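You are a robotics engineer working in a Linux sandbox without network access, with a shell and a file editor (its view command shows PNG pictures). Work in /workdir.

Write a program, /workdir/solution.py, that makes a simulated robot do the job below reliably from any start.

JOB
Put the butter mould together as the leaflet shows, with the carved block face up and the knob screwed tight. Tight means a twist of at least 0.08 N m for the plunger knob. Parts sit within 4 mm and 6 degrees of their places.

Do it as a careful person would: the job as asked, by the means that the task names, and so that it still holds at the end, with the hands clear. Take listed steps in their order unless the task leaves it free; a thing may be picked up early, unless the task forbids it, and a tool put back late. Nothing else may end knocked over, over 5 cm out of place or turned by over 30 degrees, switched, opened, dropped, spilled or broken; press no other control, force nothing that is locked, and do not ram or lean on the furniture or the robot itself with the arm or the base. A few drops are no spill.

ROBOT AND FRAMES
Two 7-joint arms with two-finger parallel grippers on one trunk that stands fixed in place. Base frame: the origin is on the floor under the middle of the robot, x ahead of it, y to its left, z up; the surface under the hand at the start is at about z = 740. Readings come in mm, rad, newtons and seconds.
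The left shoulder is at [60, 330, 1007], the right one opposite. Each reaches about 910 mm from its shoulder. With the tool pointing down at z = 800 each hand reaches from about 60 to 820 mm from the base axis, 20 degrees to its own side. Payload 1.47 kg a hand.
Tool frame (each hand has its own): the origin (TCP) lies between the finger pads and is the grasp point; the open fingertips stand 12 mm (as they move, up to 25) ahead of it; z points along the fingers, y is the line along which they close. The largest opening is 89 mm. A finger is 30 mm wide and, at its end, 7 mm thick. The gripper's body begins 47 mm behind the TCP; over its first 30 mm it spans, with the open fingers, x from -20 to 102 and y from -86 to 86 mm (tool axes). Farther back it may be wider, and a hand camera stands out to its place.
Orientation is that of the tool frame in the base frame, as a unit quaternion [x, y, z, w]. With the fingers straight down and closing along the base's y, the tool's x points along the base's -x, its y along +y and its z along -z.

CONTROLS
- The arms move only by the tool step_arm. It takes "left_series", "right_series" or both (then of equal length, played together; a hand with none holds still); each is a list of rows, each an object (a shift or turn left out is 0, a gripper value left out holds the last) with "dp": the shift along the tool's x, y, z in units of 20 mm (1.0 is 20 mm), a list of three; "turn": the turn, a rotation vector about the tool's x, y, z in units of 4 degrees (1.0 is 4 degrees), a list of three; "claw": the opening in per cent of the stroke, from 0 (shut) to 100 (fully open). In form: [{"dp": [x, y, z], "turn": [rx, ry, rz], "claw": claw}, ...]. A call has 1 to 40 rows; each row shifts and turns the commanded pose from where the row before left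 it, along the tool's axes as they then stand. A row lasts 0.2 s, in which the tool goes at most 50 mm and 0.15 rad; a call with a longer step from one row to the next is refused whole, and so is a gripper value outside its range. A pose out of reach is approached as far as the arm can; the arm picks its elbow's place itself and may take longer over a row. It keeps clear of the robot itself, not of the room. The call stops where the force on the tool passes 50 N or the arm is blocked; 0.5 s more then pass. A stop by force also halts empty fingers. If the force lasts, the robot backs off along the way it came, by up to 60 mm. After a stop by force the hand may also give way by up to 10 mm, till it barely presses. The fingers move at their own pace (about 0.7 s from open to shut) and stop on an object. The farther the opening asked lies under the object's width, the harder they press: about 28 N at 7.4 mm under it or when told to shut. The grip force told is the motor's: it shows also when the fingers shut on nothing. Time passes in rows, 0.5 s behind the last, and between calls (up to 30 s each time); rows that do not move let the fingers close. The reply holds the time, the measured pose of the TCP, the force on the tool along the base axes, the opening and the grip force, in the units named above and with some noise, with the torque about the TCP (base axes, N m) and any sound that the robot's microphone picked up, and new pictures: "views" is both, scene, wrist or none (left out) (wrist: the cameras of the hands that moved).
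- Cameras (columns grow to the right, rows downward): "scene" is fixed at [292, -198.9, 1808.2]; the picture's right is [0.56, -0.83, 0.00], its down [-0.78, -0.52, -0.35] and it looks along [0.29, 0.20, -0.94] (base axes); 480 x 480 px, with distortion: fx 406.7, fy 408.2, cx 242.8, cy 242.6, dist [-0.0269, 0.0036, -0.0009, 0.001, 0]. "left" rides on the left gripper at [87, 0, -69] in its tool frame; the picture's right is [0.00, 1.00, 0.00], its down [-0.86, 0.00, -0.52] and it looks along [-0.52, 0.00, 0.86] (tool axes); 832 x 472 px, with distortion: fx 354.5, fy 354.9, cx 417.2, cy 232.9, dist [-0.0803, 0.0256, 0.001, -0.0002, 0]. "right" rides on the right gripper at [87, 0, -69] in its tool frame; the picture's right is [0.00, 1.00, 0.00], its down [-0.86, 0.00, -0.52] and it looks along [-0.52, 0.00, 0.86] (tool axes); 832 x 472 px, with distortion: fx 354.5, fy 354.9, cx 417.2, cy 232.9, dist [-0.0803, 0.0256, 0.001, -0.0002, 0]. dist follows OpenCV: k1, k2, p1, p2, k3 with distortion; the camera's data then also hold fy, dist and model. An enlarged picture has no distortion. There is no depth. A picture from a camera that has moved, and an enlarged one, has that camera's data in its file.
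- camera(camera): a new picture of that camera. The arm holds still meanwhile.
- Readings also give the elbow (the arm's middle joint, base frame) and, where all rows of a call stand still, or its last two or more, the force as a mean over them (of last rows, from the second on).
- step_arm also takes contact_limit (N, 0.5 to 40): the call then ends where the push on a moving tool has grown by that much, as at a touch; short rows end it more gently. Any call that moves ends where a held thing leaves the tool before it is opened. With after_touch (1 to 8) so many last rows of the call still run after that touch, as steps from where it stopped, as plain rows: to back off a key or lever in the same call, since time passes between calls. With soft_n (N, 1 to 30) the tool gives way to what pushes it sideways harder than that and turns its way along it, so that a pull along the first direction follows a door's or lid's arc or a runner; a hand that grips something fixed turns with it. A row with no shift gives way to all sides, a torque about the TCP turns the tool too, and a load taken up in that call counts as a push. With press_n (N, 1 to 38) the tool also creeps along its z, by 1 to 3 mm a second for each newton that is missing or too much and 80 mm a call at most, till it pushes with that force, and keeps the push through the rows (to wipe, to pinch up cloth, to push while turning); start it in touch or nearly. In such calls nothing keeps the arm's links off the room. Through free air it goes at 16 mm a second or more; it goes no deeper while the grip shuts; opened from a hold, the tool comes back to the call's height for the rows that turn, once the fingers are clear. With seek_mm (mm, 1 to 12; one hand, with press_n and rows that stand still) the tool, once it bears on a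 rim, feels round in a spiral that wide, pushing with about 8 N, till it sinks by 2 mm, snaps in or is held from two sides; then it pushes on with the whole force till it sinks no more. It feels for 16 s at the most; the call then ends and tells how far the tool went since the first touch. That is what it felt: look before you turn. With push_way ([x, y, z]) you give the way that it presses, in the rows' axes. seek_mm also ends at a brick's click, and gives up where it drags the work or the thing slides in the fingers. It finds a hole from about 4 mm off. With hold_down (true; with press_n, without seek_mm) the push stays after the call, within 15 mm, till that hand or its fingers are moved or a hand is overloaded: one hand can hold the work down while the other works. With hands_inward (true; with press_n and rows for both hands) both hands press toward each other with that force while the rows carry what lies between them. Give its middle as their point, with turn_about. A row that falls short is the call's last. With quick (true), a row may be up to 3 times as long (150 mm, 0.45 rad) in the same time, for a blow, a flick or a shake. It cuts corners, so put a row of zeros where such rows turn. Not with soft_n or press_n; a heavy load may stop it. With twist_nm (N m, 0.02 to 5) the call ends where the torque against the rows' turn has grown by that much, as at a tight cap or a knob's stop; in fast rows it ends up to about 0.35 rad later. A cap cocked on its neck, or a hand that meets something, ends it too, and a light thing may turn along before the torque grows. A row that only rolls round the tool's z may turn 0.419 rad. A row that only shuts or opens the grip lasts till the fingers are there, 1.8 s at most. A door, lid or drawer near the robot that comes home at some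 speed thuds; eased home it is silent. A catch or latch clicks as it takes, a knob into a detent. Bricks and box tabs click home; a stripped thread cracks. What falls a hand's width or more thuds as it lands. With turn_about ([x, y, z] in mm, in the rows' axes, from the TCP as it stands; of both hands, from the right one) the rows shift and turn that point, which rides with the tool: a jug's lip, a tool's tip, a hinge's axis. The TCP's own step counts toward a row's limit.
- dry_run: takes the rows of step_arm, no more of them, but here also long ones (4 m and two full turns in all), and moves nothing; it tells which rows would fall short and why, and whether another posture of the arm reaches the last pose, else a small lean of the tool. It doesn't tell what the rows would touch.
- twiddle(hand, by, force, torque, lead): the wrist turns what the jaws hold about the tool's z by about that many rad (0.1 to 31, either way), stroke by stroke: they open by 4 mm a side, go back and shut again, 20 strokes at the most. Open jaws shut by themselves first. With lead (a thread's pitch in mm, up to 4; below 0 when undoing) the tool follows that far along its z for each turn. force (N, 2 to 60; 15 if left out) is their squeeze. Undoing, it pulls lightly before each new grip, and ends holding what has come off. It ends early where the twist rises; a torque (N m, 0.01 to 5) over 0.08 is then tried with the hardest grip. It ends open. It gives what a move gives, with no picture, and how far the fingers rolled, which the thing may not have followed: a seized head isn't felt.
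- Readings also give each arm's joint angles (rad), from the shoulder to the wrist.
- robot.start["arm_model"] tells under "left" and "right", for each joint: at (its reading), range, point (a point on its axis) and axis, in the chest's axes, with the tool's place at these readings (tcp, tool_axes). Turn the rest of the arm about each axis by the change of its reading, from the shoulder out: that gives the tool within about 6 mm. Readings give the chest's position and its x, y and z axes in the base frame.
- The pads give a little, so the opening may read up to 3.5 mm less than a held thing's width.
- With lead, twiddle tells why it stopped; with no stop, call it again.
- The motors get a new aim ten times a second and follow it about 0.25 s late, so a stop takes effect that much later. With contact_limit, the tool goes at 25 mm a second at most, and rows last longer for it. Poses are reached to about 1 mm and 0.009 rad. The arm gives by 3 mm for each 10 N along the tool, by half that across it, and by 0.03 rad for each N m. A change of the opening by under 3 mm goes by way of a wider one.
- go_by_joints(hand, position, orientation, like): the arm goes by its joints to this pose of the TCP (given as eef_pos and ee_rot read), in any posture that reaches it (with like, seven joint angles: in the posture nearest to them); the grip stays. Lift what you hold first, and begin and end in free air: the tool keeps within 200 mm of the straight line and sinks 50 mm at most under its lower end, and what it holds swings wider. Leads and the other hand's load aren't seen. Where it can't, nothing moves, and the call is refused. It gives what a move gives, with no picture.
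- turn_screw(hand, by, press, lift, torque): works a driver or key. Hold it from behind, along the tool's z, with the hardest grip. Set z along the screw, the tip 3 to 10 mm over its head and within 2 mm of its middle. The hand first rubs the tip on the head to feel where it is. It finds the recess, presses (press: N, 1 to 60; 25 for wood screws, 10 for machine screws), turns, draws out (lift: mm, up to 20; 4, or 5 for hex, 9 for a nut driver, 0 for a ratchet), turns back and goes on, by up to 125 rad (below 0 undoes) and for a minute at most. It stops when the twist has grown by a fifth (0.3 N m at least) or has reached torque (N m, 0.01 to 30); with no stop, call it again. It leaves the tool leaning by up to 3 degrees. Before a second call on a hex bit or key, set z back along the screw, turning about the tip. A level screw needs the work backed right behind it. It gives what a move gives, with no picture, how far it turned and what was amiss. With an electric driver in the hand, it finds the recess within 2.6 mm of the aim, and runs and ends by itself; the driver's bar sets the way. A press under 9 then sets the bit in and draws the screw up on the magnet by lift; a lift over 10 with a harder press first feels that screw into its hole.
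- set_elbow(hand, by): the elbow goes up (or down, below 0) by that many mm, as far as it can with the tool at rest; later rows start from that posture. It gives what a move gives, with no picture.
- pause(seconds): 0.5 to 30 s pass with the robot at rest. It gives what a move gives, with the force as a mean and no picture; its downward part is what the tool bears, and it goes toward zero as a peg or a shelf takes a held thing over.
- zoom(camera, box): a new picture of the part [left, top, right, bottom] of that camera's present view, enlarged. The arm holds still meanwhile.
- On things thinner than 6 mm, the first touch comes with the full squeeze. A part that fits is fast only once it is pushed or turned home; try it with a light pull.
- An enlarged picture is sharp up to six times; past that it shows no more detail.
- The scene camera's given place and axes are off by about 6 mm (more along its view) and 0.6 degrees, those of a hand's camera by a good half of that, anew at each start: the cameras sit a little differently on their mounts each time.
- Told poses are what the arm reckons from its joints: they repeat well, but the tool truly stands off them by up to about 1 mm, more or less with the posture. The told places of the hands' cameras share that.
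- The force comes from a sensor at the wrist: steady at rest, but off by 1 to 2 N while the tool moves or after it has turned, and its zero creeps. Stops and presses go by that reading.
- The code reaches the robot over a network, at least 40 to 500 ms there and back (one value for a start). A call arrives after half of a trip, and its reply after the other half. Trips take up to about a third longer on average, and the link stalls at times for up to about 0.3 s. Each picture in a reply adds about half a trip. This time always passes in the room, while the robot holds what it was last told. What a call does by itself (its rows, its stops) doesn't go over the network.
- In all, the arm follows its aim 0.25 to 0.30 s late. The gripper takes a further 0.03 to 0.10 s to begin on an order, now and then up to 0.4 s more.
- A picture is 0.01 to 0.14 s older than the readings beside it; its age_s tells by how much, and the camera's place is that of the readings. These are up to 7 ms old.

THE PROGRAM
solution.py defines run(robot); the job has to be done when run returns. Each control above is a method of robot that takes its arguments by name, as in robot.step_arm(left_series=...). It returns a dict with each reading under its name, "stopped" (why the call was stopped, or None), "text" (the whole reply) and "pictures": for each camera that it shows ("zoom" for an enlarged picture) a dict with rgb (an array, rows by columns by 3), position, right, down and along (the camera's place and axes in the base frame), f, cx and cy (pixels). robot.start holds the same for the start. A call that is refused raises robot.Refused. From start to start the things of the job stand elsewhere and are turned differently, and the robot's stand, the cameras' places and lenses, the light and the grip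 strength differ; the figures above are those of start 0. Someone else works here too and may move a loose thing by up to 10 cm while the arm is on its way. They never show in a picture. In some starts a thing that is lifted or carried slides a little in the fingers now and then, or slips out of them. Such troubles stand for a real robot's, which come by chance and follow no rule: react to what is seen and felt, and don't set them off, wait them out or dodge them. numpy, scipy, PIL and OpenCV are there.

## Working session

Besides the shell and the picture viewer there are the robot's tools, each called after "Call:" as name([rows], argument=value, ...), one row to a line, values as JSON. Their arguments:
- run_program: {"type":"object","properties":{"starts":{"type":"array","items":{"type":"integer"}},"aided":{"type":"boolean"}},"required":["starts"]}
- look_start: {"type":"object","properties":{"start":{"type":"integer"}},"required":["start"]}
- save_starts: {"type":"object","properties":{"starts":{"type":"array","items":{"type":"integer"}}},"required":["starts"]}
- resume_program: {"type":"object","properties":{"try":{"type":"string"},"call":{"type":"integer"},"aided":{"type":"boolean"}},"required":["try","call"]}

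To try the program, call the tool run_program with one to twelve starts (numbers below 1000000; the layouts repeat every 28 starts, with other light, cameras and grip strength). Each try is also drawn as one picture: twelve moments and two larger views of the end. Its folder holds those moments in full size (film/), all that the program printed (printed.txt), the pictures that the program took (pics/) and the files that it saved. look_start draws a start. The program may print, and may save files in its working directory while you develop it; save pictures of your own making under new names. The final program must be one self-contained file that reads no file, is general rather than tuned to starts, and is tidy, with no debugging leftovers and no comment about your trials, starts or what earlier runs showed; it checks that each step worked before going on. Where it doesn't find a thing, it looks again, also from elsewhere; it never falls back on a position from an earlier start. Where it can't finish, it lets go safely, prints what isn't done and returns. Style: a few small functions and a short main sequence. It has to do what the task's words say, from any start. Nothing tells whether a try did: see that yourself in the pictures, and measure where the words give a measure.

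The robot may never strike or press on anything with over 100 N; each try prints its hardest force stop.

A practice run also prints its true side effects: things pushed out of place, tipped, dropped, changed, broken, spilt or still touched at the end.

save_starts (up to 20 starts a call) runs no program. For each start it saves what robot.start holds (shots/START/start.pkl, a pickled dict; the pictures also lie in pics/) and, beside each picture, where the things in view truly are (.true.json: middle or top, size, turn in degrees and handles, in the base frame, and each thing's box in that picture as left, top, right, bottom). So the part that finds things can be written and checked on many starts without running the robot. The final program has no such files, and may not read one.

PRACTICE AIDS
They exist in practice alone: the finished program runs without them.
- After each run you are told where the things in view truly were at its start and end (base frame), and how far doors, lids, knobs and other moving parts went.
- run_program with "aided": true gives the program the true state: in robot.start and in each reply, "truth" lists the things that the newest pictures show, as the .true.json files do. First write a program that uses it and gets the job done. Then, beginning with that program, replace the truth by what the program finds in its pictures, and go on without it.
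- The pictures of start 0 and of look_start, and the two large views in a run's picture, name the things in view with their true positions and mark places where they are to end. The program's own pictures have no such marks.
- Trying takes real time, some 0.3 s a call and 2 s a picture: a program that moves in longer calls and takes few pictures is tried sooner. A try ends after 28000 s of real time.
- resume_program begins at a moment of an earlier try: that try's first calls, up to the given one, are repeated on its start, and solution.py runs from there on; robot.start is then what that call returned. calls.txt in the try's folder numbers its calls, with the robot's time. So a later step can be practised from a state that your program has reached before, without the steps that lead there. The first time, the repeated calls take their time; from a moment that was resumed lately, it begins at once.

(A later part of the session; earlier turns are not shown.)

View /workdir/v/a.png

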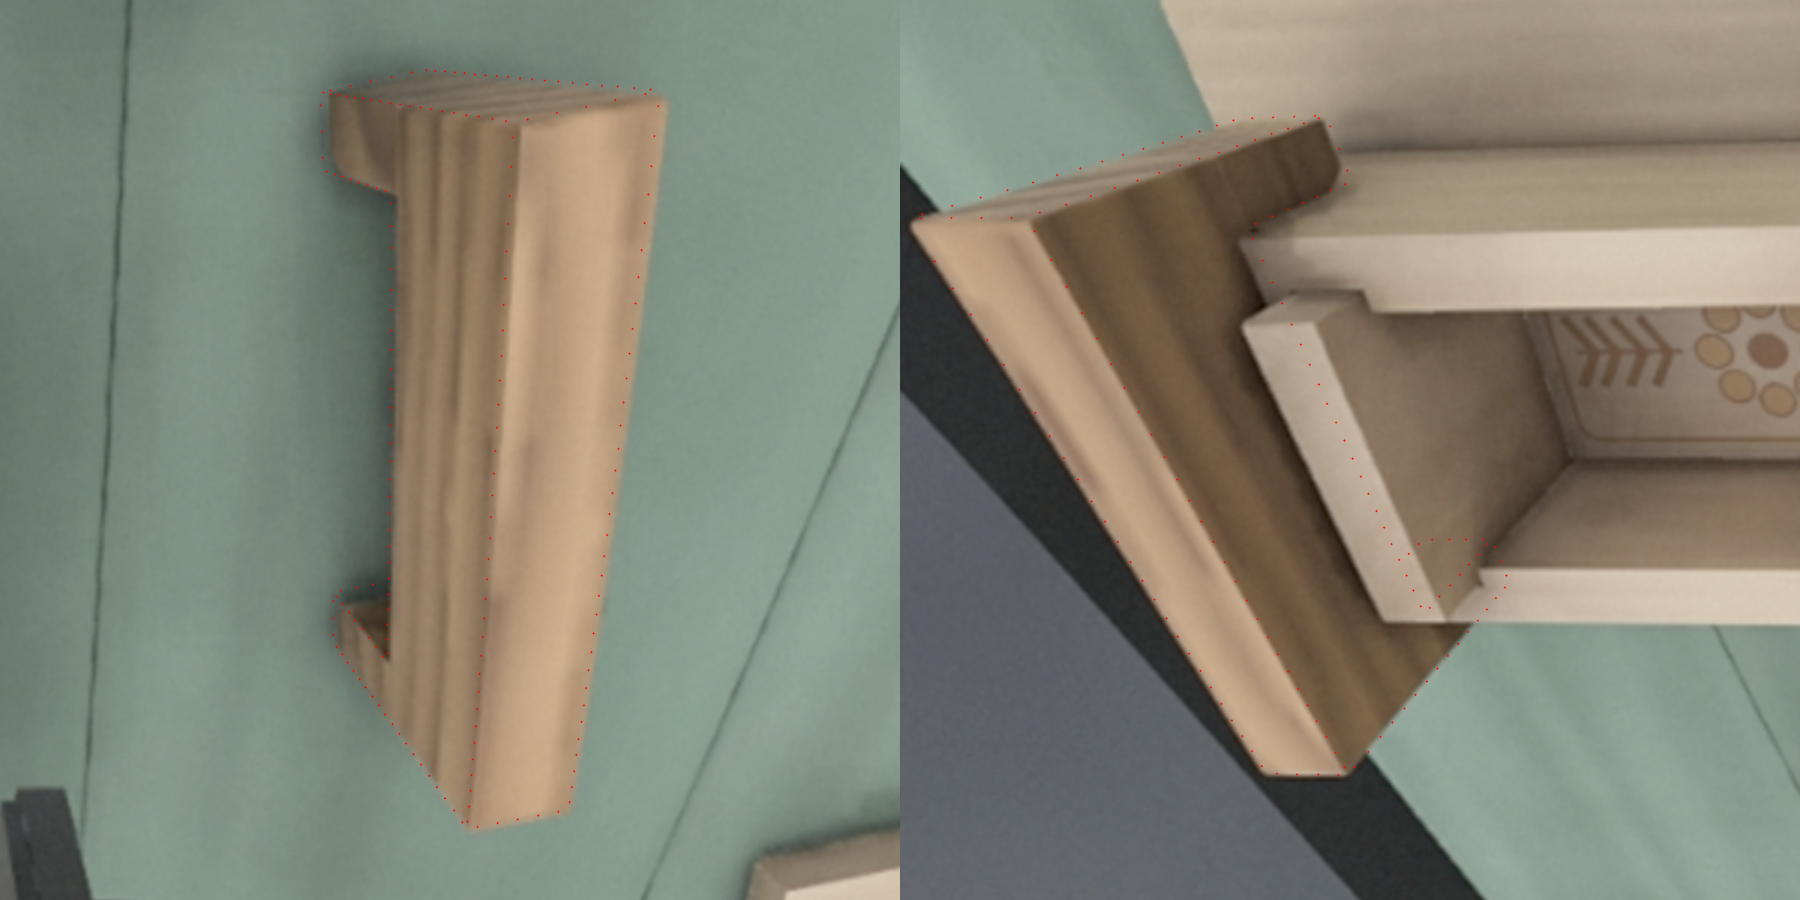

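```bash
cd /workdir && wc -l src/*.py && cat mk.sh && cat src/a_head.py src/b_shape.py
```

```text
   61 src/a_head.py
  125 src/b_shape.py
  234 src/c_see.py
  130 src/d_arm.py
  113 src/e_bench.py
  129 src/f_hand.py
  171 src/g_job.py
  963 total
#!/bin/bash
# mk.sh | mk.sh final | mk.sh RUN CALL
cd /workdir; if [ "$1" = final ]; then cat src/*.py > solution.py; else cat src/*.py dbg.py > solution.py
if [ -n "$2" ]; then echo "RESUME = $2, '$(cat runs/$1*/state$2.b64)'" >> solution.py; else echo "RESUME = None" >> solution.py; fi; fi
python3 -c "import ast;ast.parse(open('solution.py').read())"; date
"""Puts the butter mould together: block, long sides, end pieces, yokes, plunger, knob.

Lengths are in mm and angles in radians. A pose is a 4 x 4 matrix in the robot's base frame.
"""
import functools
import itertools

import cv2
import numpy as np
from scipy.optimize import least_squares
from scipy.spatial.transform import Rotation

TABLE = 740.0
DEG = np.pi / 180
SAME = np.eye(4)


def pose(xyz=(0, 0, 0), rotvec=(0, 0, 0)):
    T = np.eye(4)
    T[:3, :3], T[:3, 3] = cv2.Rodrigues(np.array(rotvec, float))[0], xyz
    return T


def flat(x, y, z, yaw=0.0):
    return pose((x, y, z), (0, 0, yaw))


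def inv(T):
    U = np.eye(4)
    U[:3, :3], U[:3, 3] = T[:3, :3].T, -T[:3, :3].T @ T[:3, 3]
    return U


def apply(T, points):
    return np.asarray(points, float) @ T[:3, :3].T + T[:3, 3]


def rotvec(T):
    return Rotation.from_matrix(T[:3, :3]).as_rotvec()


def heading(T):
    return np.arctan2(T[1, 0], T[0, 0])


def upright(T):
    return flat(*T[:3, 3], heading(T))


def lifted(T, height):
    return pose((0, 0, height)) @ T


def wrap(angle, period=2 * np.pi):
    return (angle + period / 2) % period - period / 2


def norm(v):
    return np.linalg.norm(v, axis=-1)


# ---------------------------------------------------------------- shapes

def box(x, y, z):
    """A box as its two corners; a single number is a width about the middle."""
    return np.array([(-s / 2, s / 2) if np.isscalar(s) else sorted(s) for s in (x, y, z)], float).T


def mirrored(b, axis):
    other = b.copy()
    other[:, axis] = -b[::-1, axis]
    return [b, other]


class Shape:
    """Boxes with boxes cut from them, and a turned profile of (radius, z). The origin is under its middle."""

    def __init__(self, name, solids=(), cuts=(), turned=(), edges=()):
        self.name, self.turned = name, np.array(turned, float).reshape(-1, 2)
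        self.boxes, self.edges = np.zeros((0, 2, 3)), np.array(edges, float).reshape(-1, 3, 3)
        if len(solids):
            self.carve(np.array(solids), np.array(cuts).reshape(-1, 2, 3))
        rings = [(r * np.cos(a), r * np.sin(a), z) for r, z in turned for a in np.arange(16) * np.pi / 8]
        self.rings = np.array(rings).reshape(-1, 16, 3)
        self.points = np.vstack([self.edges[:, 0], self.edges[:, 1], self.rings.reshape(-1, 3)])
        self.bounds = np.array([self.points.min(0), self.points.max(0)])
        self.size = self.bounds[1] - self.bounds[0]

    def carve(self, solids, cuts):
        """Splits the shape into cells, and keeps the full cells and the creases between them."""
        lines = [np.unique(np.vstack([solids, cuts])[..., k].clip(solids[..., k].min(), solids[..., k].max()))
                 for k in range(3)]
        low, high = (np.stack(np.meshgrid(*[g[s] for g in lines], indexing="ij"), -1)
                     for s in (slice(-1), slice(1, None)))
        middle = (low + high)[..., None, :] / 2
        full, cut = (((middle > b[:, 0]) & (middle < b[:, 1])).all(-1).any(-1) for b in (solids, cuts))
        full &= ~cut
        self.boxes = np.stack([low[full], high[full]], 1)
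        edges = []
        for order in ([0, 1, 2], [1, 2, 0], [2, 0, 1]):
            cells, (a, b, c) = np.pad(full.transpose(order), 1).astype(int), (lines[k] for k in order)
            for j, k in np.ndindex(len(b), len(c)):
                around = cells[:, j:j + 2, k:k + 2]
                crease = np.flatnonzero(np.diff(around.sum((1, 2)) % 2))
                for first, last in crease.reshape(-1, 2):
                    four = around[first + 1]
                    out = 0, four[0].sum() - four[1].sum(), four[:, 0].sum() - four[:, 1].sum()
                    edges.append(np.array([(a[first], b[j], c[k]), (a[last], b[j], c[k]), out])[:, np.argsort(order)])
        self.edges = np.vstack([self.edges, edges])

    def outline(self, eye, step):
        """Points on the lines that may show from the eye, with their tangents and outward directions."""
        lines, found = list(self.edges), []
        for (r0, z0), (r1, z1) in zip(self.turned, self.turned[1:]):
            facing = (r0 + (r1 - r0) * (eye[2] - z0) / (z1 - z0)) / norm(eye[:2]) if z1 != z0 else 2
            for side in (-1, 1) if abs(facing) < 1 else ():
                angle = np.arctan2(eye[1], eye[0]) + side * np.arccos(facing)
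                out = np.array([np.cos(angle), np.sin(angle), 0])
                lines.append((r0 * out + (0, 0, z0), r1 * out + (0, 0, z1), 2 * out))
        for a, b, out in lines:
            s = spread(norm(b - a), step)
            found.append(np.broadcast_arrays(a + s * (b - a), (b - a) / norm(b - a), out))
        for r, z in self.turned:
            angle = 2 * np.pi * spread(2 * np.pi * r, step)
            out = np.cos(angle) * (1, 0, 0) + np.sin(angle) * (0, 1, 0)
            found.append((r * out + (0, 0, z), np.cross((0, 0, 1), out), 2 * out + (0, 0, 0.5)))
        return np.concatenate(found, 1)

    def hides(self, points, eye):
        """Which of the points this shape hides from the eye."""
        ray = eye - points + 1e-9
        hidden = crosses(self.bounds[None], points, ray)
        hidden[hidden] = crosses(self.boxes, points[hidden], ray[hidden])
        for (r0, z0), (r1, z1) in zip(self.turned, self.turned[1:]):
            t0, t1 = np.sort([(z - points[:, 2]) / ray[:, 2] for z in (z0, z1)], 0).clip(0, 1)
            nearest = -(points[:, :2] * ray[:, :2]).sum(1) / (ray[:, :2] ** 2).sum(1)
            for t in (t0, t1, nearest.clip(t0, t1)) if z1 != z0 else ():
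                at = points + t[:, None] * ray
                hidden |= (t1 > t0) & (norm(at[:, :2]) < r0 + (r1 - r0) * (at[:, 2] - z0) / (z1 - z0))
        return hidden


def crosses(boxes, points, rays):
    a, b = ((boxes[:, k] - points[:, None]) / rays[:, None] for k in (0, 1))
    return (np.minimum(a, b).max(2).clip(0) < np.maximum(a, b).min(2).clip(max=1)).any(1)


def spread(length, step):
    """Fractions along a line, clear of its ends."""
    n = max(1, int(length / step))
    return (np.arange(n)[:, None] + 0.5) / n


BASE = Shape("base", [box(220, 140, (0, 30))],
             mirrored(box(181.4, (25.4, 39.6), (22, 30)), 1) + [box(100.7, 50.8, (26, 30))])
REST = Shape("rest", [box(120, 190, (0, 6)), box(50, 190, (6, 24))],
             [box(50, (y - 7.2, y + 7.2), (6, 24)) for y in (-75, -25, 25, 75)])
BLOCK = Shape("block", [box(99, 51, (0, 16))], edges=[  # the border line on its carved face
    [(side * x0, side * y0, 16), (side * x1, side * y1, 16), (0, 0, 1)] for side in (-1, 1) for rim in (0, 1)
    for x0, y0, x1, y1 in [(44.5 + rim, -17, 44.5 + rim, 17), (-41, 20.4 + rim, 41, 20.4 + rim)]])
SIDE = Shape("side", [box(180, 13, (0, 60))],
             mirrored(box((49.6, 62.6), (2.5, 6.5), (10, 60)), 0) + mirrored(box((67.4, 84.7), 13, (55, 60)), 0))
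END = Shape("end piece", [box(58.8, 12, (0, 64))])
YOKE = Shape("yoke", [box(102.8, 16, (0, 58))], [box(79.2, 16, (0, 26))])
PLUNGER = Shape("plunger", [box(98.6, 50.6, (0, 10))], turned=[(12, 10), (12, 65), (5.6, 65), (5.6, 78.6)])
KNOB = Shape("knob", turned=[(14, 0), (14, 17.3), (18.8, 17.3), (21, 24.8), (20, 32.4), (11, 39)])
PADS = Shape("outline of the open fingers", edges=[
    np.multiply(line, (1, side, 1)) for side in (-1, 1) for line in [
        [(-10, 44.4, 10.5), (12, 44.4, 10.5), (0, -1, 1)], [(-14.3, 44.4, -23), (-14.3, 44.4, 7), (-1, -1, 0)],
        [(16.7, 51.4, -6), (16.7, 51.4, 8), (1, 1, 0)]]])


def fingertip(opening):
    """How far the fingertips stand ahead of the TCP."""
    return np.sqrt(55 ** 2 - (opening / 2 - 8) ** 2) - 29.5


@functools.lru_cache
def fingers(opening):
    """The fingers and the gripper's body in the tool frame, a little too large."""
    tip, y = fingertip(opening), opening / 2
    return Shape("fingers", mirrored(box(35, (y - 1, y + 9), (tip - 43, tip + 1.5)), 1)
                 + mirrored(box(22, (y, y + 15), (tip - 43, tip - 8)), 1)
                 + mirrored(box(35, (min(y, 12) - 1, y + 22), (-47, tip - 38)), 1) + [box(46, 172, (-77, -38))])
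```

```bash
cd /workdir && cat src/c_see.py src/d_arm.py
```

```text
# ---------------------------------------------------------------- seeing

WOOD, OTHER, GREEN, DARK = range(4)
SURE = 0.55
CELL = 2.5
GRID = np.stack(np.meshgrid(np.arange(150, 1050, CELL), np.arange(-750, 750, CELL), indexing="ij"), -1)


class View:
    """A picture from a hand's camera, with its pixels sorted into wood, table and the like."""

    def __init__(self, arm):
        self.arm, self.lens, self.tool = arm, arm.reading["pictures"][arm.name], arm.tool
        self.hand = [(fingers(round(arm.opening)), self.tool)]
        rgb = self.lens["rgb"].astype(np.float32)
        self.tone = cv2.GaussianBlur(np.sqrt(rgb), (0, 0), 0.7)
        smooth = cv2.GaussianBlur(rgb, (0, 0), 0.8) + 4
        red = np.log(smooth[..., 0] / smooth[..., 1])
        green = red < min(np.percentile(red, 3) + 0.08, -0.09)
        red -= np.median(red[green]) if green.any() else -0.19
        self.kind = np.select([red > 0.225, red < 0.07, smooth[..., 1] < 0.45 * np.percentile(smooth[..., 1], 70)],
                              [WOOD, GREEN, DARK], OTHER).astype(np.uint8)

    @property
    def camera(self):
        return self.tool @ self.arm.mount

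    def project(self, points, camera=None):
        p = apply(inv(self.camera if camera is None else camera), points)
        x, y = ((p[..., k] / p[..., 2].clip(1)).clip(-2, 2) for k in (0, 1))
        k1, k2, p1, p2, _ = self.lens["dist"]
        r2 = x * x + y * y
        gain = 1 + k1 * r2 + k2 * r2 * r2
        return np.stack([self.lens["f"] * (x * gain + 2 * p1 * x * y + p2 * (r2 + 2 * x * x)) + self.lens["cx"],
                         self.lens["fy"] * (y * gain + 2 * p2 * x * y + p1 * (r2 + 2 * y * y)) + self.lens["cy"]], -1)

    def kind_at(self, points):
        at = np.atleast_2d(self.project(points).astype(np.float32).T)
        return cv2.remap(self.kind, np.atleast_2d(at[0]), np.atleast_2d(at[1]), cv2.INTER_NEAREST,
                         borderValue=DARK).T.reshape(points.shape[:-1])

    def visible(self, items, others):
        """The outline points of the items, a list of (shape, pose), that nothing known hides."""
        eye, found = self.camera[:3, 3], []
        for shape, T in items:
            step = np.clip(norm(eye - T[:3, 3]) / 70, 1.5, 5)
            points, tangents, outward = shape.outline(apply(inv(T), eye), step)
            found.append((apply(T, points), tangents @ T[:3, :3].T, outward @ T[:3, :3].T))
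        found = np.concatenate(found, 1)
        at = self.project(found[0])
        found = found[:, ((at > 5) & (at < np.array(self.kind.shape[::-1]) - 6)).all(1)]
        for shape, T in [*items, *others, *self.hand]:
            found = found[:, ~shape.hides(apply(inv(T), found[0] + 0.1 * found[2]), apply(inv(T), eye))]
        return found

    def edges(self, points, tangents, reach):
        """Across each point: the line's normal, and strength and exact offset of the edges within reach pixels."""
        at = self.project(points)
        along = self.project(points + 0.1 * tangents) - at
        along /= norm(along)[:, None] + 1e-12
        normal, offsets = along[:, ::-1] * (-1, 1), np.arange(-reach - 2, reach + 3)
        probe = (at[:, None, None] + offsets[:, None, None] * normal[:, None, None]
                 + np.linspace(-2, 2, 3)[:, None] * along[:, None, None]).reshape(len(at), -1, 2).astype(np.float32)
        tone = cv2.remap(self.tone, probe[..., 0], probe[..., 1], cv2.INTER_CUBIC, borderMode=cv2.BORDER_REPLICATE)
        tone = tone.reshape(len(at), -1, 3, 3).mean(2)
        slope = norm(tone[:, 2:] - tone[:, :-2]) / 2
        a, b, c = slope[:, :-2], slope[:, 1:-1], slope[:, 2:]
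        strength = ((b >= a) & (b > c)) * (b - 0.08).clip(0) / (b + 0.15)
        return normal, strength, offsets[2:-2] + (0.5 * (a - c) / np.minimum(a - 2 * b + c, -1e-6)).clip(-0.5, 0.5)


def placed(T, items):
    return [(shape, T @ place) for shape, place in items]


def gather(views, items, T, others, slack, sigmas):
    """Edge profiles round the items at T, and how each point shifts across its line as T changes by its slack."""
    rows = []
    for view in views:
        points, tangents, _ = view.visible(placed(T, items), others)
        if len(points) > 5:
            shifts = [view.project(apply(T @ pose(*(1e-3 * d).reshape(2, 3)) @ inv(T), points)) for d in np.diag(slack)]
            rows.append((view, points, tangents, (np.stack(shifts, 1) - view.project(points)[:, None]) * 1e3))
    if not rows:
        return None
    reach = int(min(3 + sigmas * np.percentile(np.concatenate([norm(norm(r[3])) for r in rows]), 80), 70))
    found = []
    for view, points, tangents, shifts in rows:
        normal, strength, offset = view.edges(points, tangents, reach)
        found.append((np.einsum("nkd,nd->nk", shifts, normal), strength, offset))
    return [np.concatenate(f) for f in zip(*found)]


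def nearest_edges(strength, offset, guess, width):
    """For each point the edge that best suits the guessed offset: its offset and its weight."""
    weight = strength / (1 + ((offset - guess[:, None]) / width) ** 2) ** 2
    best = np.arange(len(guess)), weight.argmax(1)
    return offset[best], weight[best]


def settle(shift, strength, offset, change, prior, widths):
    """Robust least squares for the change of pose, in units of its slack; also how well the edges then agree."""
    for width in widths:
        seen, weight = nearest_edges(strength, offset, shift @ change, width)
        change = np.linalg.solve(shift.T @ (shift * weight[:, None]) + np.eye(6), shift.T @ (weight * seen) - prior)
    return change, nearest_edges(strength, offset, shift @ change, 1.2)[1].mean()


def search(shift, strength, offset):
    """The change of pose, within about two slacks, that lays the outline on the most edges."""
    every = slice(None, None, 1 + len(shift) // 400)
    shift, strength, offset = shift[every], strength[every], offset[every]
    reach = strength.shape[1] // 2
    near = cv2.GaussianBlur(cv2.dilate(strength.astype(np.float32), np.ones((1, 3))), (15, 1), 0.6 + reach / 25)
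    tries = np.random.default_rng(0).normal(size=(4000, 6)) * np.linspace(0, 1.3, 4000)[:, None] ** 0.4
    at = (tries @ shift.T + reach + 0.5).astype(int).clip(0, 2 * reach)
    best = np.argsort(-near[np.arange(len(shift)), at].mean(1))[:16]
    return max((settle(shift, strength, offset, c, 0, (4, 2.5, 1.5, 1.2)) for c in tries[best]), key=lambda s: s[1])[0]


def fit(views, items, T, others=(), slack=(3, 3, 0.5, 0, 0, 2.5 * DEG)):
    """Lays rigidly joined items on the pictures' edges near pose T. Returns the pose and the share that agrees."""
    slack, total = np.array(slack, float), np.zeros(6)
    for sigmas in (2, 0, 0):
        seen = gather(views, items, T, others, slack, sigmas)
        if seen is None:
            return T, 0.0
        change = search(*seen) if sigmas else settle(*seen, np.zeros(6), total, (1.5, 1, 0.8))[0]
        T, total = T @ pose(*(change * slack).reshape(2, 3)), total + change
    return T, agreement(views, placed(T, items), others)


def agreement(views, items, others=()):
    """The share of the items' outline that lies on edges, less the share under which the table shows."""
    marks = []
    for view in views:
        points, tangents, outward = view.visible(items, others)
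        if len(points) > 5:
            _, strength, offset = view.edges(points, tangents, 3)
            weight = nearest_edges(strength, offset, np.zeros(len(points)), 1.8)[1]
            marks.append((weight / 0.3).clip(0, 1) - (view.kind_at(points - 2 * outward) == GREEN))
    marks = np.concatenate(marks + [np.zeros(8)])
    return float(marks.mean())


def sighting(view, items, T, others, slack):
    """Points of the items at T, where their edges truly show in the view, and the edges' weighted normals."""
    U, share = fit([view], items, T, others, slack)
    points, tangents, _ = view.visible(placed(U, items), others)
    if share < SURE or len(points) < 40:
        return None
    normal, strength, offset = view.edges(points, tangents, 3)
    off, weight = nearest_edges(strength, offset, np.zeros(len(points)), 1)
    return apply(T @ inv(U), points), view.project(points) + off[:, None] * normal, normal * np.sqrt(weight)[:, None]


def calibrate(arm, views, groups):
    """Finds how the arm's camera truly sits, from its own fingers and from things, as (items, pose), seen all round."""
    views, seen = [view for view in views if view.arm is arm], []
    loose = 5 if len(groups) == 1 else 1.5
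    slack = loose, loose, 0.7 * loose, 0.3 * DEG, 0.3 * DEG, 0.3 * loose * DEG
    for (k, view), (n, (items, T)) in itertools.product(enumerate(views), enumerate(groups)):
        others = [item for m, (i, U) in enumerate(groups) if m != n for item in placed(U, i)]
        seen.append((k, n, sighting(view, items, T, others, slack)))
    first = arm.first_view
    pads = sighting(first, [(PADS, SAME)], first.tool, (), (loose, loose, loose, 0, 0, 0.4 * DEG))
    slack = np.r_[[3] * 3, [0.35 * DEG] * 3, ([0.2] * 3 + [0.02 * DEG] * 3) * len(views), [5, 5, 3 * DEG] * len(groups)]

    def misfit(x):
        change = (x * slack).reshape(-1, 3)
        mount = arm.told_mount @ pose(*change[:2])
        cameras = [view.tool @ pose(*change[2 * k + 2:2 * k + 4]) @ mount for k, view in enumerate(views)]
        moves = [T @ flat(dx, dy, 0, turn) @ inv(T) for (_, T), (dx, dy, turn) in zip(groups, change[-len(groups):])]
        sights = [(views[k], inv(moves[n]) @ cameras[k], 0.4, *s) for k, n, s in seen if s]
        sights += [(first, first.tool @ mount, 2.5, *pads)] if pads else []
        return np.concatenate([x] + [weight * ((view.project(points, camera) - at) * normal).sum(1)
                                     for view, camera, weight, points, at, normal in sights])

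    best = least_squares(misfit, np.zeros(len(slack)), loss="soft_l1", max_nfev=12).x * slack
    arm.mount = arm.told_mount @ pose(best[:3], best[3:6])


def level(views, height):
    """For each cell of the grid at this height over the table, how many views show each kind."""
    points = np.dstack([GRID, np.full(GRID.shape[:2], TABLE + height)]).astype(np.float32)
    kinds = np.array([view.kind_at(points) for view in views])
    return [(kinds == kind).sum(0) for kind in (WOOD, OTHER, GREEN)]


def wood_map(views):
    """The cells over which there may be wood, by all the views."""
    return np.any([(wood > other) & (green == 0) for wood, other, green in (level(views, h) for h in (7, 28, 45))], 0)


def footprint(items, corner=GRID[0, 0], size=GRID.shape[:2]):
    """The height of the items over each cell, 0 where there is none."""
    heights = np.zeros(size, np.float32)
    for points in sorted((apply(T, shape.points) for shape, T in items), key=lambda p: p[:, 2].max()):
        hull = cv2.convexHull(np.round(16 * (points[:, :2] - corner)[:, ::-1] / CELL).astype(np.int32))
        cv2.fillConvexPoly(heights, hull, float(points[:, 2].max() - TABLE), shift=4)
    return heights


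def grown(cells, margin):
    size = 2 * int(round(margin / CELL)) + 1
    return cv2.dilate(cells.astype(np.float32), cv2.getStructuringElement(cv2.MORPH_ELLIPSE, (size, size)))


def guesses(wood, items, lie, turn, count=4):
    """Poses at which the items, lying as told, best fill a patch of wood with no wood round it."""
    radius = max(norm(apply(lie @ T, shape.points)[:, :2]).max() for shape, T in items) + 16
    half, scores = int(radius / CELL), []
    yaws = np.arange(0, turn, min(7 / radius, 12 * DEG)) if turn else [0]
    for yaw in yaws:
        inside = footprint(placed(flat(0, 0, TABLE, yaw) @ lie, items), -half * CELL, (2 * half + 1,) * 2) > 0
        ring = grown(inside, 12) - grown(inside, 3)
        scores.append(cv2.filter2D(wood, -1, np.float32(inside / inside.sum() - ring / ring.sum())))
    best, found = np.max(scores, 0), []
    while len(found) < count and best.max() > 0.45:
        i, j = np.unravel_index(best.argmax(), best.shape)
        found.append(flat(*GRID[i, j], TABLE, yaws[np.argmax([s[i, j] for s in scores])]))
        best[norm(GRID - GRID[i, j]) < 0.6 * radius] = 0
    return found


def detect(views, wood, items, others, lie=np.eye(4), turn=np.pi):
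    """The pose on the table at which the items best agree with the views, and the share that agrees."""
    free = np.float32(wood & (grown(footprint(others), 3) == 0))
    lying = placed(lie, items)
    fits = [fit(views, lying, T, others, (4, 4, 0, 0, 0, 4 * DEG * bool(turn))) for T in guesses(free, items, lie, turn)]
    T, share = max(fits, key=lambda f: f[1], default=(np.eye(4), 0))
    return T @ lie, share


# ---------------------------------------------------------------- arms

STRETCH = 640.0
OPEN = 88.8


class Trouble(Exception):
    """A step did not go as planned."""


def tool_pose(xyz, yaw, tilt=0.0):
    """Fingers down, the tool's x (the camera's side) heading yaw; with tilt the fingers point towards that side."""
    return flat(*xyz, yaw) @ pose(rotvec=(np.pi, 0, 0)) @ pose(rotvec=(0, tilt, 0))


class Arm:
    def __init__(self, robot, name):
        self.robot, self.name, self.reading = robot, name, robot.start
        self.shoulder = np.add(robot.start["chest position"], robot.start["arm_model"][name]["point"][1])
        self.outward = np.sign(self.shoulder[1])
        self.aim, self.parked, self.part, self.hold = self.tool, False, None, SAME
        self.first_view = View(self)
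        self.first_view.hand, lens = [], self.first_view.lens
        axes = Rotation.from_matrix(np.c_[lens["right"], lens["down"], lens["along"]])
        self.mount = self.told_mount = inv(self.tool) @ pose(lens["position"], axes.as_rotvec())

    @property
    def tool(self):
        turn = Rotation.from_quat(self.reading[self.name + "_ee_rot"])
        return pose(self.reading[self.name + "_eef_pos"], turn.as_rotvec())

    @property
    def opening(self):
        return self.reading[self.name + "_grip_width"]

    def call(self, control, **arguments):
        self.reading = {**self.reading, **getattr(self.robot, control)(**arguments)}
        return self.reading["stopped"]

    def step(self, rows, **options):
        return self.call("step_arm", **{self.name + "_series": rows}, **options)

    def look(self):
        self.call("camera", camera=self.name)
        return View(self)

    def unrolled(self, xyz, axis):
        """The tool's pose with this place and axis when the last joint is at its middle."""
        out = (xyz - 247 * axis - self.shoulder) * (1, 1, 0)
        y = np.cross(axis, out / norm(out) - (0, 0, 0.45))
        T = pose(xyz)
        T[:3, :3] = np.c_[np.cross(y, axis) / norm(y), y / norm(y), axis]
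        return T

    def roll(self, T):
        return heading(inv(self.unrolled(T[:3, 3], T[:3, 2])) @ T)

    def wrist(self, T):
        return apply(self.unrolled(T[:3, 3], T[:3, 2]), (-76, 0, -247))

    def stretch(self, T):
        return norm(self.wrist(T) - self.shoulder)

    def reaches(self, T, spare=0):
        return self.stretch(T) < STRETCH - spare and abs(self.roll(T)) < 140 * DEG

    def path(self, goal, pace):
        """Poses along the straight line to the goal, turning the way that the last joint allows."""
        start = self.aim
        rolls = np.array([self.roll(start), self.roll(goal)])
        turn = abs(rolls[1] - rolls[0]) + norm(rotvec(inv(start) @ goal))
        n = int(max(norm(goal[:3, 3] - start[:3, 3]) / pace, turn / min(0.2, pace / 100))) + 1
        while True:
            poses = [start]
            for s in np.arange(1, n + 1) / n:
                between = (1 - s) * start + s * goal
                T = self.unrolled(between[:3, 3], between[:3, 2] / norm(between[:3, 2]))
                poses.append(T @ flat(0, 0, 0, rolls @ (1 - s, s)))
            if max(norm(rotvec(inv(a) @ b)) for a, b in zip(poses, poses[1:])) < 0.145:
                return poses
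            n += 1 + n // 8

    def move(self, goal, pace=35, opening=None, touch=None):
        """Goes to the goal. With touch (N) it returns whether it met something on the way."""
        poses, self.parked = self.path(goal, pace), False
        grip = {} if opening is None else {"claw": float(np.clip(100 * opening / OPEN, 0, 100))}
        rows = [{"dp": (d[:3, 3] / 20).tolist(), "turn": (rotvec(d) / (4 * DEG)).tolist(), **grip}
                for d in (inv(a) @ b for a, b in zip(poses, poses[1:]))]
        for first in range(0, len(rows), 40):
            stopped = self.step(rows[first:first + 40], **({"contact_limit": touch} if touch else {}))
            if stopped and touch and "as much as was asked" in stopped:
                way = goal[:3, 3] - poses[0][:3, 3]
                share = np.clip((self.tool - poses[0])[:3, 3] @ way / (way @ way), 0, 1)
                self.aim = poses[int(round(share * len(rows)))].copy()
                self.aim[:3, 3] = poses[0][:3, 3] + share * way
                return True
            if stopped:
                self.aim = self.tool
                raise Trouble(f"the {self.name} arm stopped: {stopped}")
        off = inv(goal) @ self.tool
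        self.aim = goal @ pose(0.5 * off[:3, 3], 0.5 * rotvec(off))
        return False

    def go(self, goal, pace=35, opening=None, within=4.0):
        """Moves through free air, and makes sure that the tool arrives."""
        for _ in range(3):
            self.move(goal, pace, opening)
            off = inv(goal) @ self.tool
            miss = norm(off[:3, 3]) + 60 * norm(rotvec(off))
            if miss < within:
                return
        if miss > 6:
            self.aim = self.tool
            raise Trouble(f"the {self.name} arm fell short of its aim")

    def grip(self, opening):
        self.step([{"claw": float(np.clip(100 * opening / OPEN, 0, 100))}, {}])

    @property
    def home(self):
        return tool_pose((400, 430 * self.outward, 1030), 0)

    def unwind(self):
        """Goes, from free air, to its resting place beside the work, with the elbow up."""
        goal = self.home
        self.call("go_by_joints", hand=self.name, position=goal[:3, 3].tolist(),
                  orientation=Rotation.from_matrix(goal[:3, :3]).as_quat().tolist(), like=[0, -0.3, 0, 2.1, 0, 1.3, 0])
        self.aim, self.parked = goal, True
```

```bash
cd /workdir && cat src/e_bench.py src/f_hand.py
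```

```text
# ---------------------------------------------------------------- the bench

RACK = [(END, flat(0, -75, 6)), (END, flat(0, -25, 6)), (SIDE, flat(0, 25, 6, np.pi)), (SIDE, flat(0, 75, 6, np.pi))]
SURVEY = [((600, 350, 1040), 0, 36), ((510, 310, 1060), 95, 12), ((600, 80, 1040), -23, 28), ((480, -120, 1060), -100, 15)]


class Thing:
    """A shape where it was last seen, with the parts that sit in it."""

    def __init__(self, shape, T, fitted=()):
        self.shape, self.pose, self.fitted = shape, T, list(fitted)

    @property
    def items(self):
        return [(self.shape, SAME), *self.fitted]


class Bench:
    """The two arms and what is known of the things on the table."""

    def __init__(self, robot):
        self.arms = [Arm(robot, name) for name in ("left", "right")]
        self.things, self.base, self.unknown, self.clutter = [], None, None, None

    def others(self, *but):
        return [item for thing in self.things if thing not in but for item in placed(thing.pose, thing.items)]

    def heights(self, *but):
        return grown(footprint(self.others(*but)), 5)


def at_cells(grid, points):
    cells = np.round((points[..., :2] - GRID[0, 0]) / CELL).astype(int).clip(0, np.array(grid.shape) - 1)
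    return grid[cells[..., 0], cells[..., 1]]


def distance_to(cells):
    return CELL * cv2.distanceTransform(np.uint8(cells == 0), cv2.DIST_L2, 5)


def survey(bench):
    """Pictures of the whole table from both hands."""
    views = []
    for arm in bench.arms:
        make_room(bench, arm)
        for (x, y, z), yaw, tilt in SURVEY:
            arm.go(tool_pose((x, y * arm.outward, z), yaw * arm.outward * DEG, tilt * DEG), 45, opening=10)
            views.append(arm.look())
    return views


def make_room(bench, arm):
    for other in bench.arms:
        if other is not arm and not other.parked:
            park(other)


def park(arm):
    arm.go(lifted(arm.aim, max(0, 930 - arm.aim[2, 3])), 40)
    arm.go(arm.home, 45)
    arm.parked = True


def take_stock(bench):
    """Finds the parts, and whatever else stands on the table."""
    views = survey(bench)
    base, _ = detect(views, wood_map(views), [(BASE, SAME)], [])
    for arm in bench.arms:
        calibrate(arm, views, [([(BASE, SAME)], base)])
    wood, bench.things = wood_map(views), []
    for shape in (BASE, REST, PLUNGER, BLOCK, YOKE, YOKE, KNOB):
        thing = Thing(shape, SAME, RACK if shape is REST else ())
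        thing.pose, share = detect(views, wood, thing.items, bench.others(), turn={REST: 2 * np.pi, KNOB: 0}.get(shape, np.pi))
        if share < SURE:
            raise Trouble(f"the {shape.name} is not found")
        bench.things.append(thing)
    for arm in bench.arms:
        calibrate(arm, views, [(thing.items, thing.pose) for thing in bench.things])
    for thing in bench.things:
        thing.pose, _ = fit(views, thing.items, thing.pose, bench.others(thing), (3, 3, 0, 0, 0, 2 * DEG))
    bench.base, rest = bench.things[:2]
    bench.things += [Thing(shape, T) for shape, T in placed(rest.pose, rest.fitted)]
    rest.fitted = []
    wood, other, green = level(views, 0)
    unknown = (green == 0) & (grown(footprint(bench.others()), 20) == 0)
    bench.unknown, bench.clutter = (distance_to(cv2.morphologyEx(np.uint8(cells), cv2.MORPH_OPEN, np.ones((9, 9))))
                                    for cells in (unknown, unknown & (wood + other > 0)))


def refind(bench, arm, thing):
    """Looks round for a thing that is no longer where it was."""
    print(f"looking for the {thing.shape.name} again")
    views = []
    for yaw in (-60, 60, 0):
        views.append(look_at(bench, arm, thing.pose[:3, 3], yaw * DEG))
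        if len(views) > 1:
            T, share = detect(views, wood_map(views), thing.items, bench.others(thing), turn=np.pi)
            if share > SURE:
                thing.pose = T
                return
    raise Trouble(f"the {thing.shape.name} is not found")


def look_at(bench, arm, point, yaw):
    """A picture of a place on the table from well above it."""
    out = (point - arm.shoulder)[:2]
    yaw += np.arctan2(out[1], out[0])
    spot = arm.shoulder[:2] + out * np.clip(norm(out) - 60, 400, 620) / norm(out)
    arm.go(lifted(arm.aim, max(0, 900 - arm.aim[2, 3])))
    arm.go(tool_pose((*spot, 980), yaw, 20 * DEG), 40)
    return arm.look()


# ---------------------------------------------------------------- handling

# Width between the pads, height of the grip on the part, how far the fingertips go past it, spare opening.
GRASP = {BASE: (50.8, 27, 3, 7), BLOCK: (51, 10, 6, 16), SIDE: (13, 46, 14, 16), END: (12, 50, 14, 16),
         YOKE: (16, 52, 6.5, 18), PLUNGER: (24, 52, 12, 18), KNOB: (42, 25, 13, 18)}
ROUND = PLUNGER, KNOB


def grip_pose(shape, yaw, tilt=0.0, shift=0.0):
    """The tool's pose in the frame of the part that it grips."""
    width, height, past, _ = GRASP[shape]
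    T = tool_pose((shift, 0, height), yaw, tilt) @ pose((0, 0, past - fingertip(width)))
    return lifted(T, max(0, 3 - apply(T, (-16, 0, fingertip(width)))[2]))


@functools.lru_cache
def hand_points(opening):
    """Points on the underside of the fingers, the gripper's body and the camera, in the tool frame."""
    tip, y, span = fingertip(opening), opening / 2, 45 + opening / 2
    layers = [(-16, 16, y, y + 8, tip), (-9, 9, y, y + 13, tip - 10), (-17, 17, y, y + 22, tip - 38),
              (-22, 22, 0, span, -45), (22, 104, 0, 45, -45), (-45, 104, 0, span, -80), (-50, 104, 0, 50, -130)]
    return np.array([(x, side * y, z) for x0, x1, y0, y1, z in layers for side in (-1, 1)
                     for x in np.linspace(x0, x1, 2 + int(x1 - x0) // 12) for y in np.linspace(y0, y1, 2 + int(y1 - y0) // 12)])


def is_clear(bench, heights, T, opening):
    """Whether the hand at T keeps off the table and all that stands on it."""
    points = apply(T, hand_points(round(opening)))
    under = at_cells(heights, points)
    return (points[:, 2] - TABLE > under + np.where(under > 0, 4, 1)).all() and at_cells(bench.clutter, points).min() > 0


def travel(bench, arm, goal, opening=None):
    """Up, across just over what stands on the way, and down to the goal."""
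    make_room(bench, arm)
    points = hand_points(round(max(arm.opening, opening or 0)))
    if arm.part:
        points = np.vstack([points, apply(arm.hold, arm.part.shape.outline(np.array([300, 0, 300]), 8)[0])])
    heights = grown(bench.heights(arm.part), 10)
    swept = [apply(T, points) - (0, 0, T[2, 3]) for T in arm.path(goal, 12)]
    safe = TABLE + 10 + max((at_cells(heights, p) - p[:, 2]).max() for p in swept)
    if arm.aim[2, 3] < safe - 1:
        arm.go(lifted(arm.aim, safe - arm.aim[2, 3]), 20)
    arm.go(lifted(goal, max(0, safe - goal[2, 3])), 30 if arm.part else 45, opening)
    if goal[2, 3] < safe:
        arm.go(goal, 15)


def refit_hold(bench, arm, view):
    """Measures how the part sits in the fingers, where it may have slid; returns the share of its outline that agrees."""
    shape = arm.part.shape
    spin, nod = (2 * DEG if shape in kinds else 0.15 * DEG for kinds in (ROUND, [KNOB]))
    kept, slid = (fit([view], [(shape, arm.hold)], view.tool, bench.others(arm.part), slack) for slack in
                  [(0.2, 0.2, 0.1, 0.05 * DEG, 0.05 * DEG, spin / 6), (2.5, 0.7, 2.5, nod, 2 * DEG, spin)])
    T, share = slid if slid[1] > kept[1] + 0.1 else kept
    arm.hold = inv(view.tool) @ T @ arm.hold
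    arm.part.pose = view.tool @ arm.hold
    return share


def pick(bench, arm, part, grip):
    """Looks at the part from close by, and grips it."""
    width, _, _, spare = GRASP[part.shape]
    askew = 0 if part.shape in ROUND else abs(wrap(heading(grip), np.pi))
    opening = min(OPEN, width / np.cos(askew) + 36 * np.tan(askew) + spare)
    back = pose((0, 0, -45))
    travel(bench, arm, part.pose @ grip @ back, opening)
    T, share = fit([arm.look()], part.items, part.pose, bench.others(part), (3, 3, 0.3, 0, 0, 2.5 * DEG))
    if share < SURE:
        refind(bench, arm, part)
        raise Trouble(f"the {part.shape.name} has been moved")
    part.pose = flat(*T[:2, 3], part.pose[2, 3], heading(T))
    goal = part.pose @ grip
    if norm(arm.tool[:3, 3] - (goal @ back)[:3, 3]) > 3:
        arm.go(goal @ back)
    if arm.move(goal, 5, touch=6):
        arm.go(goal @ back, 15)
        raise Trouble(f"the fingers met something on their way to the {part.shape.name}")
    arm.grip(width - 9)
    if abs(arm.opening - width + 1.5) > 3.5:
        arm.grip(opening)
        arm.go(goal @ back, 15)
        raise Trouble(f"the fingers did not get the {part.shape.name}")
    T = part.pose @ flat(0, 0, 0, wrap(heading(grip), np.pi) if askew else 0)
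    T, _ = fit([arm.look()], part.items, T, bench.others(part), (1.5, 1.5, 0.7, 0.1 * DEG, 0.1 * DEG, DEG))
    arm.part, arm.hold = part, inv(arm.tool) @ T


def release(arm, spare=8):
    """Lets go of the part, and draws the hand back."""
    arm.part.pose = upright(arm.tool @ arm.hold)
    arm.grip(GRASP[arm.part.shape][0] + spare)
    arm.part = None
    arm.go(arm.aim @ pose((0, 0, -45)), 10)


def free_spots(bench, part):
    """Places for a part that keep it clear of all else, the nearest first."""
    radius = norm(part.shape.points[:, :2]).max()
    room = np.minimum(distance_to(footprint(bench.others(part))), bench.unknown)[::8, ::8]
    spots, room = GRID[::8, ::8][room > radius + 20], room[room > radius + 20]
    return spots[np.argsort(norm(spots - part.pose[:2, 3]) - 2 * room.clip(max=radius + 60))]


def shift_part(bench, part, wanted):
    """Sets a part down at a free spot that passes the wanted test. A far part is taken with the hand aslant."""
    heights, plans = bench.heights(part), []
    width, spare = GRASP[part.shape][0], GRASP[part.shape][3]
    askews = np.arange(-90, 90, 15) if part.shape in ROUND else np.arange(-40, 41, 10)
    for arm, askew, flip, tilt in itertools.product(bench.arms, askews, (0, 180), range(0, 51, 5)):
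        grip = grip_pose(part.shape, (askew + flip) * DEG, tilt * DEG)
        T = part.pose @ grip
        if arm.reaches(T, 4) and arm.reaches(lifted(T, 40)) and is_clear(bench, heights, T, width + spare):
            plans.append((tilt + abs(askew) * (part.shape not in ROUND) + 5 * abs(arm.roll(T)), arm, grip))
    for _, arm, grip in sorted(plans, key=lambda plan: plan[0])[:20]:
        for spot in free_spots(bench, part):
            goal = flat(*spot, TABLE, heading(part.pose))
            if (wanted(goal) and 380 < norm(spot - arm.shoulder[:2]) < 640 and arm.reaches(goal @ grip)
                    and is_clear(bench, heights, goal @ grip, width + spare)):
                pick(bench, arm, part, grip)
                down = pose(goal[:3, 3] - part.pose[:3, 3] * (1, 1, 0) - (0, 0, part.pose[2, 3])) @ arm.aim
                travel(bench, arm, lifted(down, 10))
                arm.move(lifted(down, -2), 2, touch=4)
                release(arm, spare)
                part.pose[2, 3] = TABLE
                return
    raise Trouble(f"the {part.shape.name} is out of reach")
```

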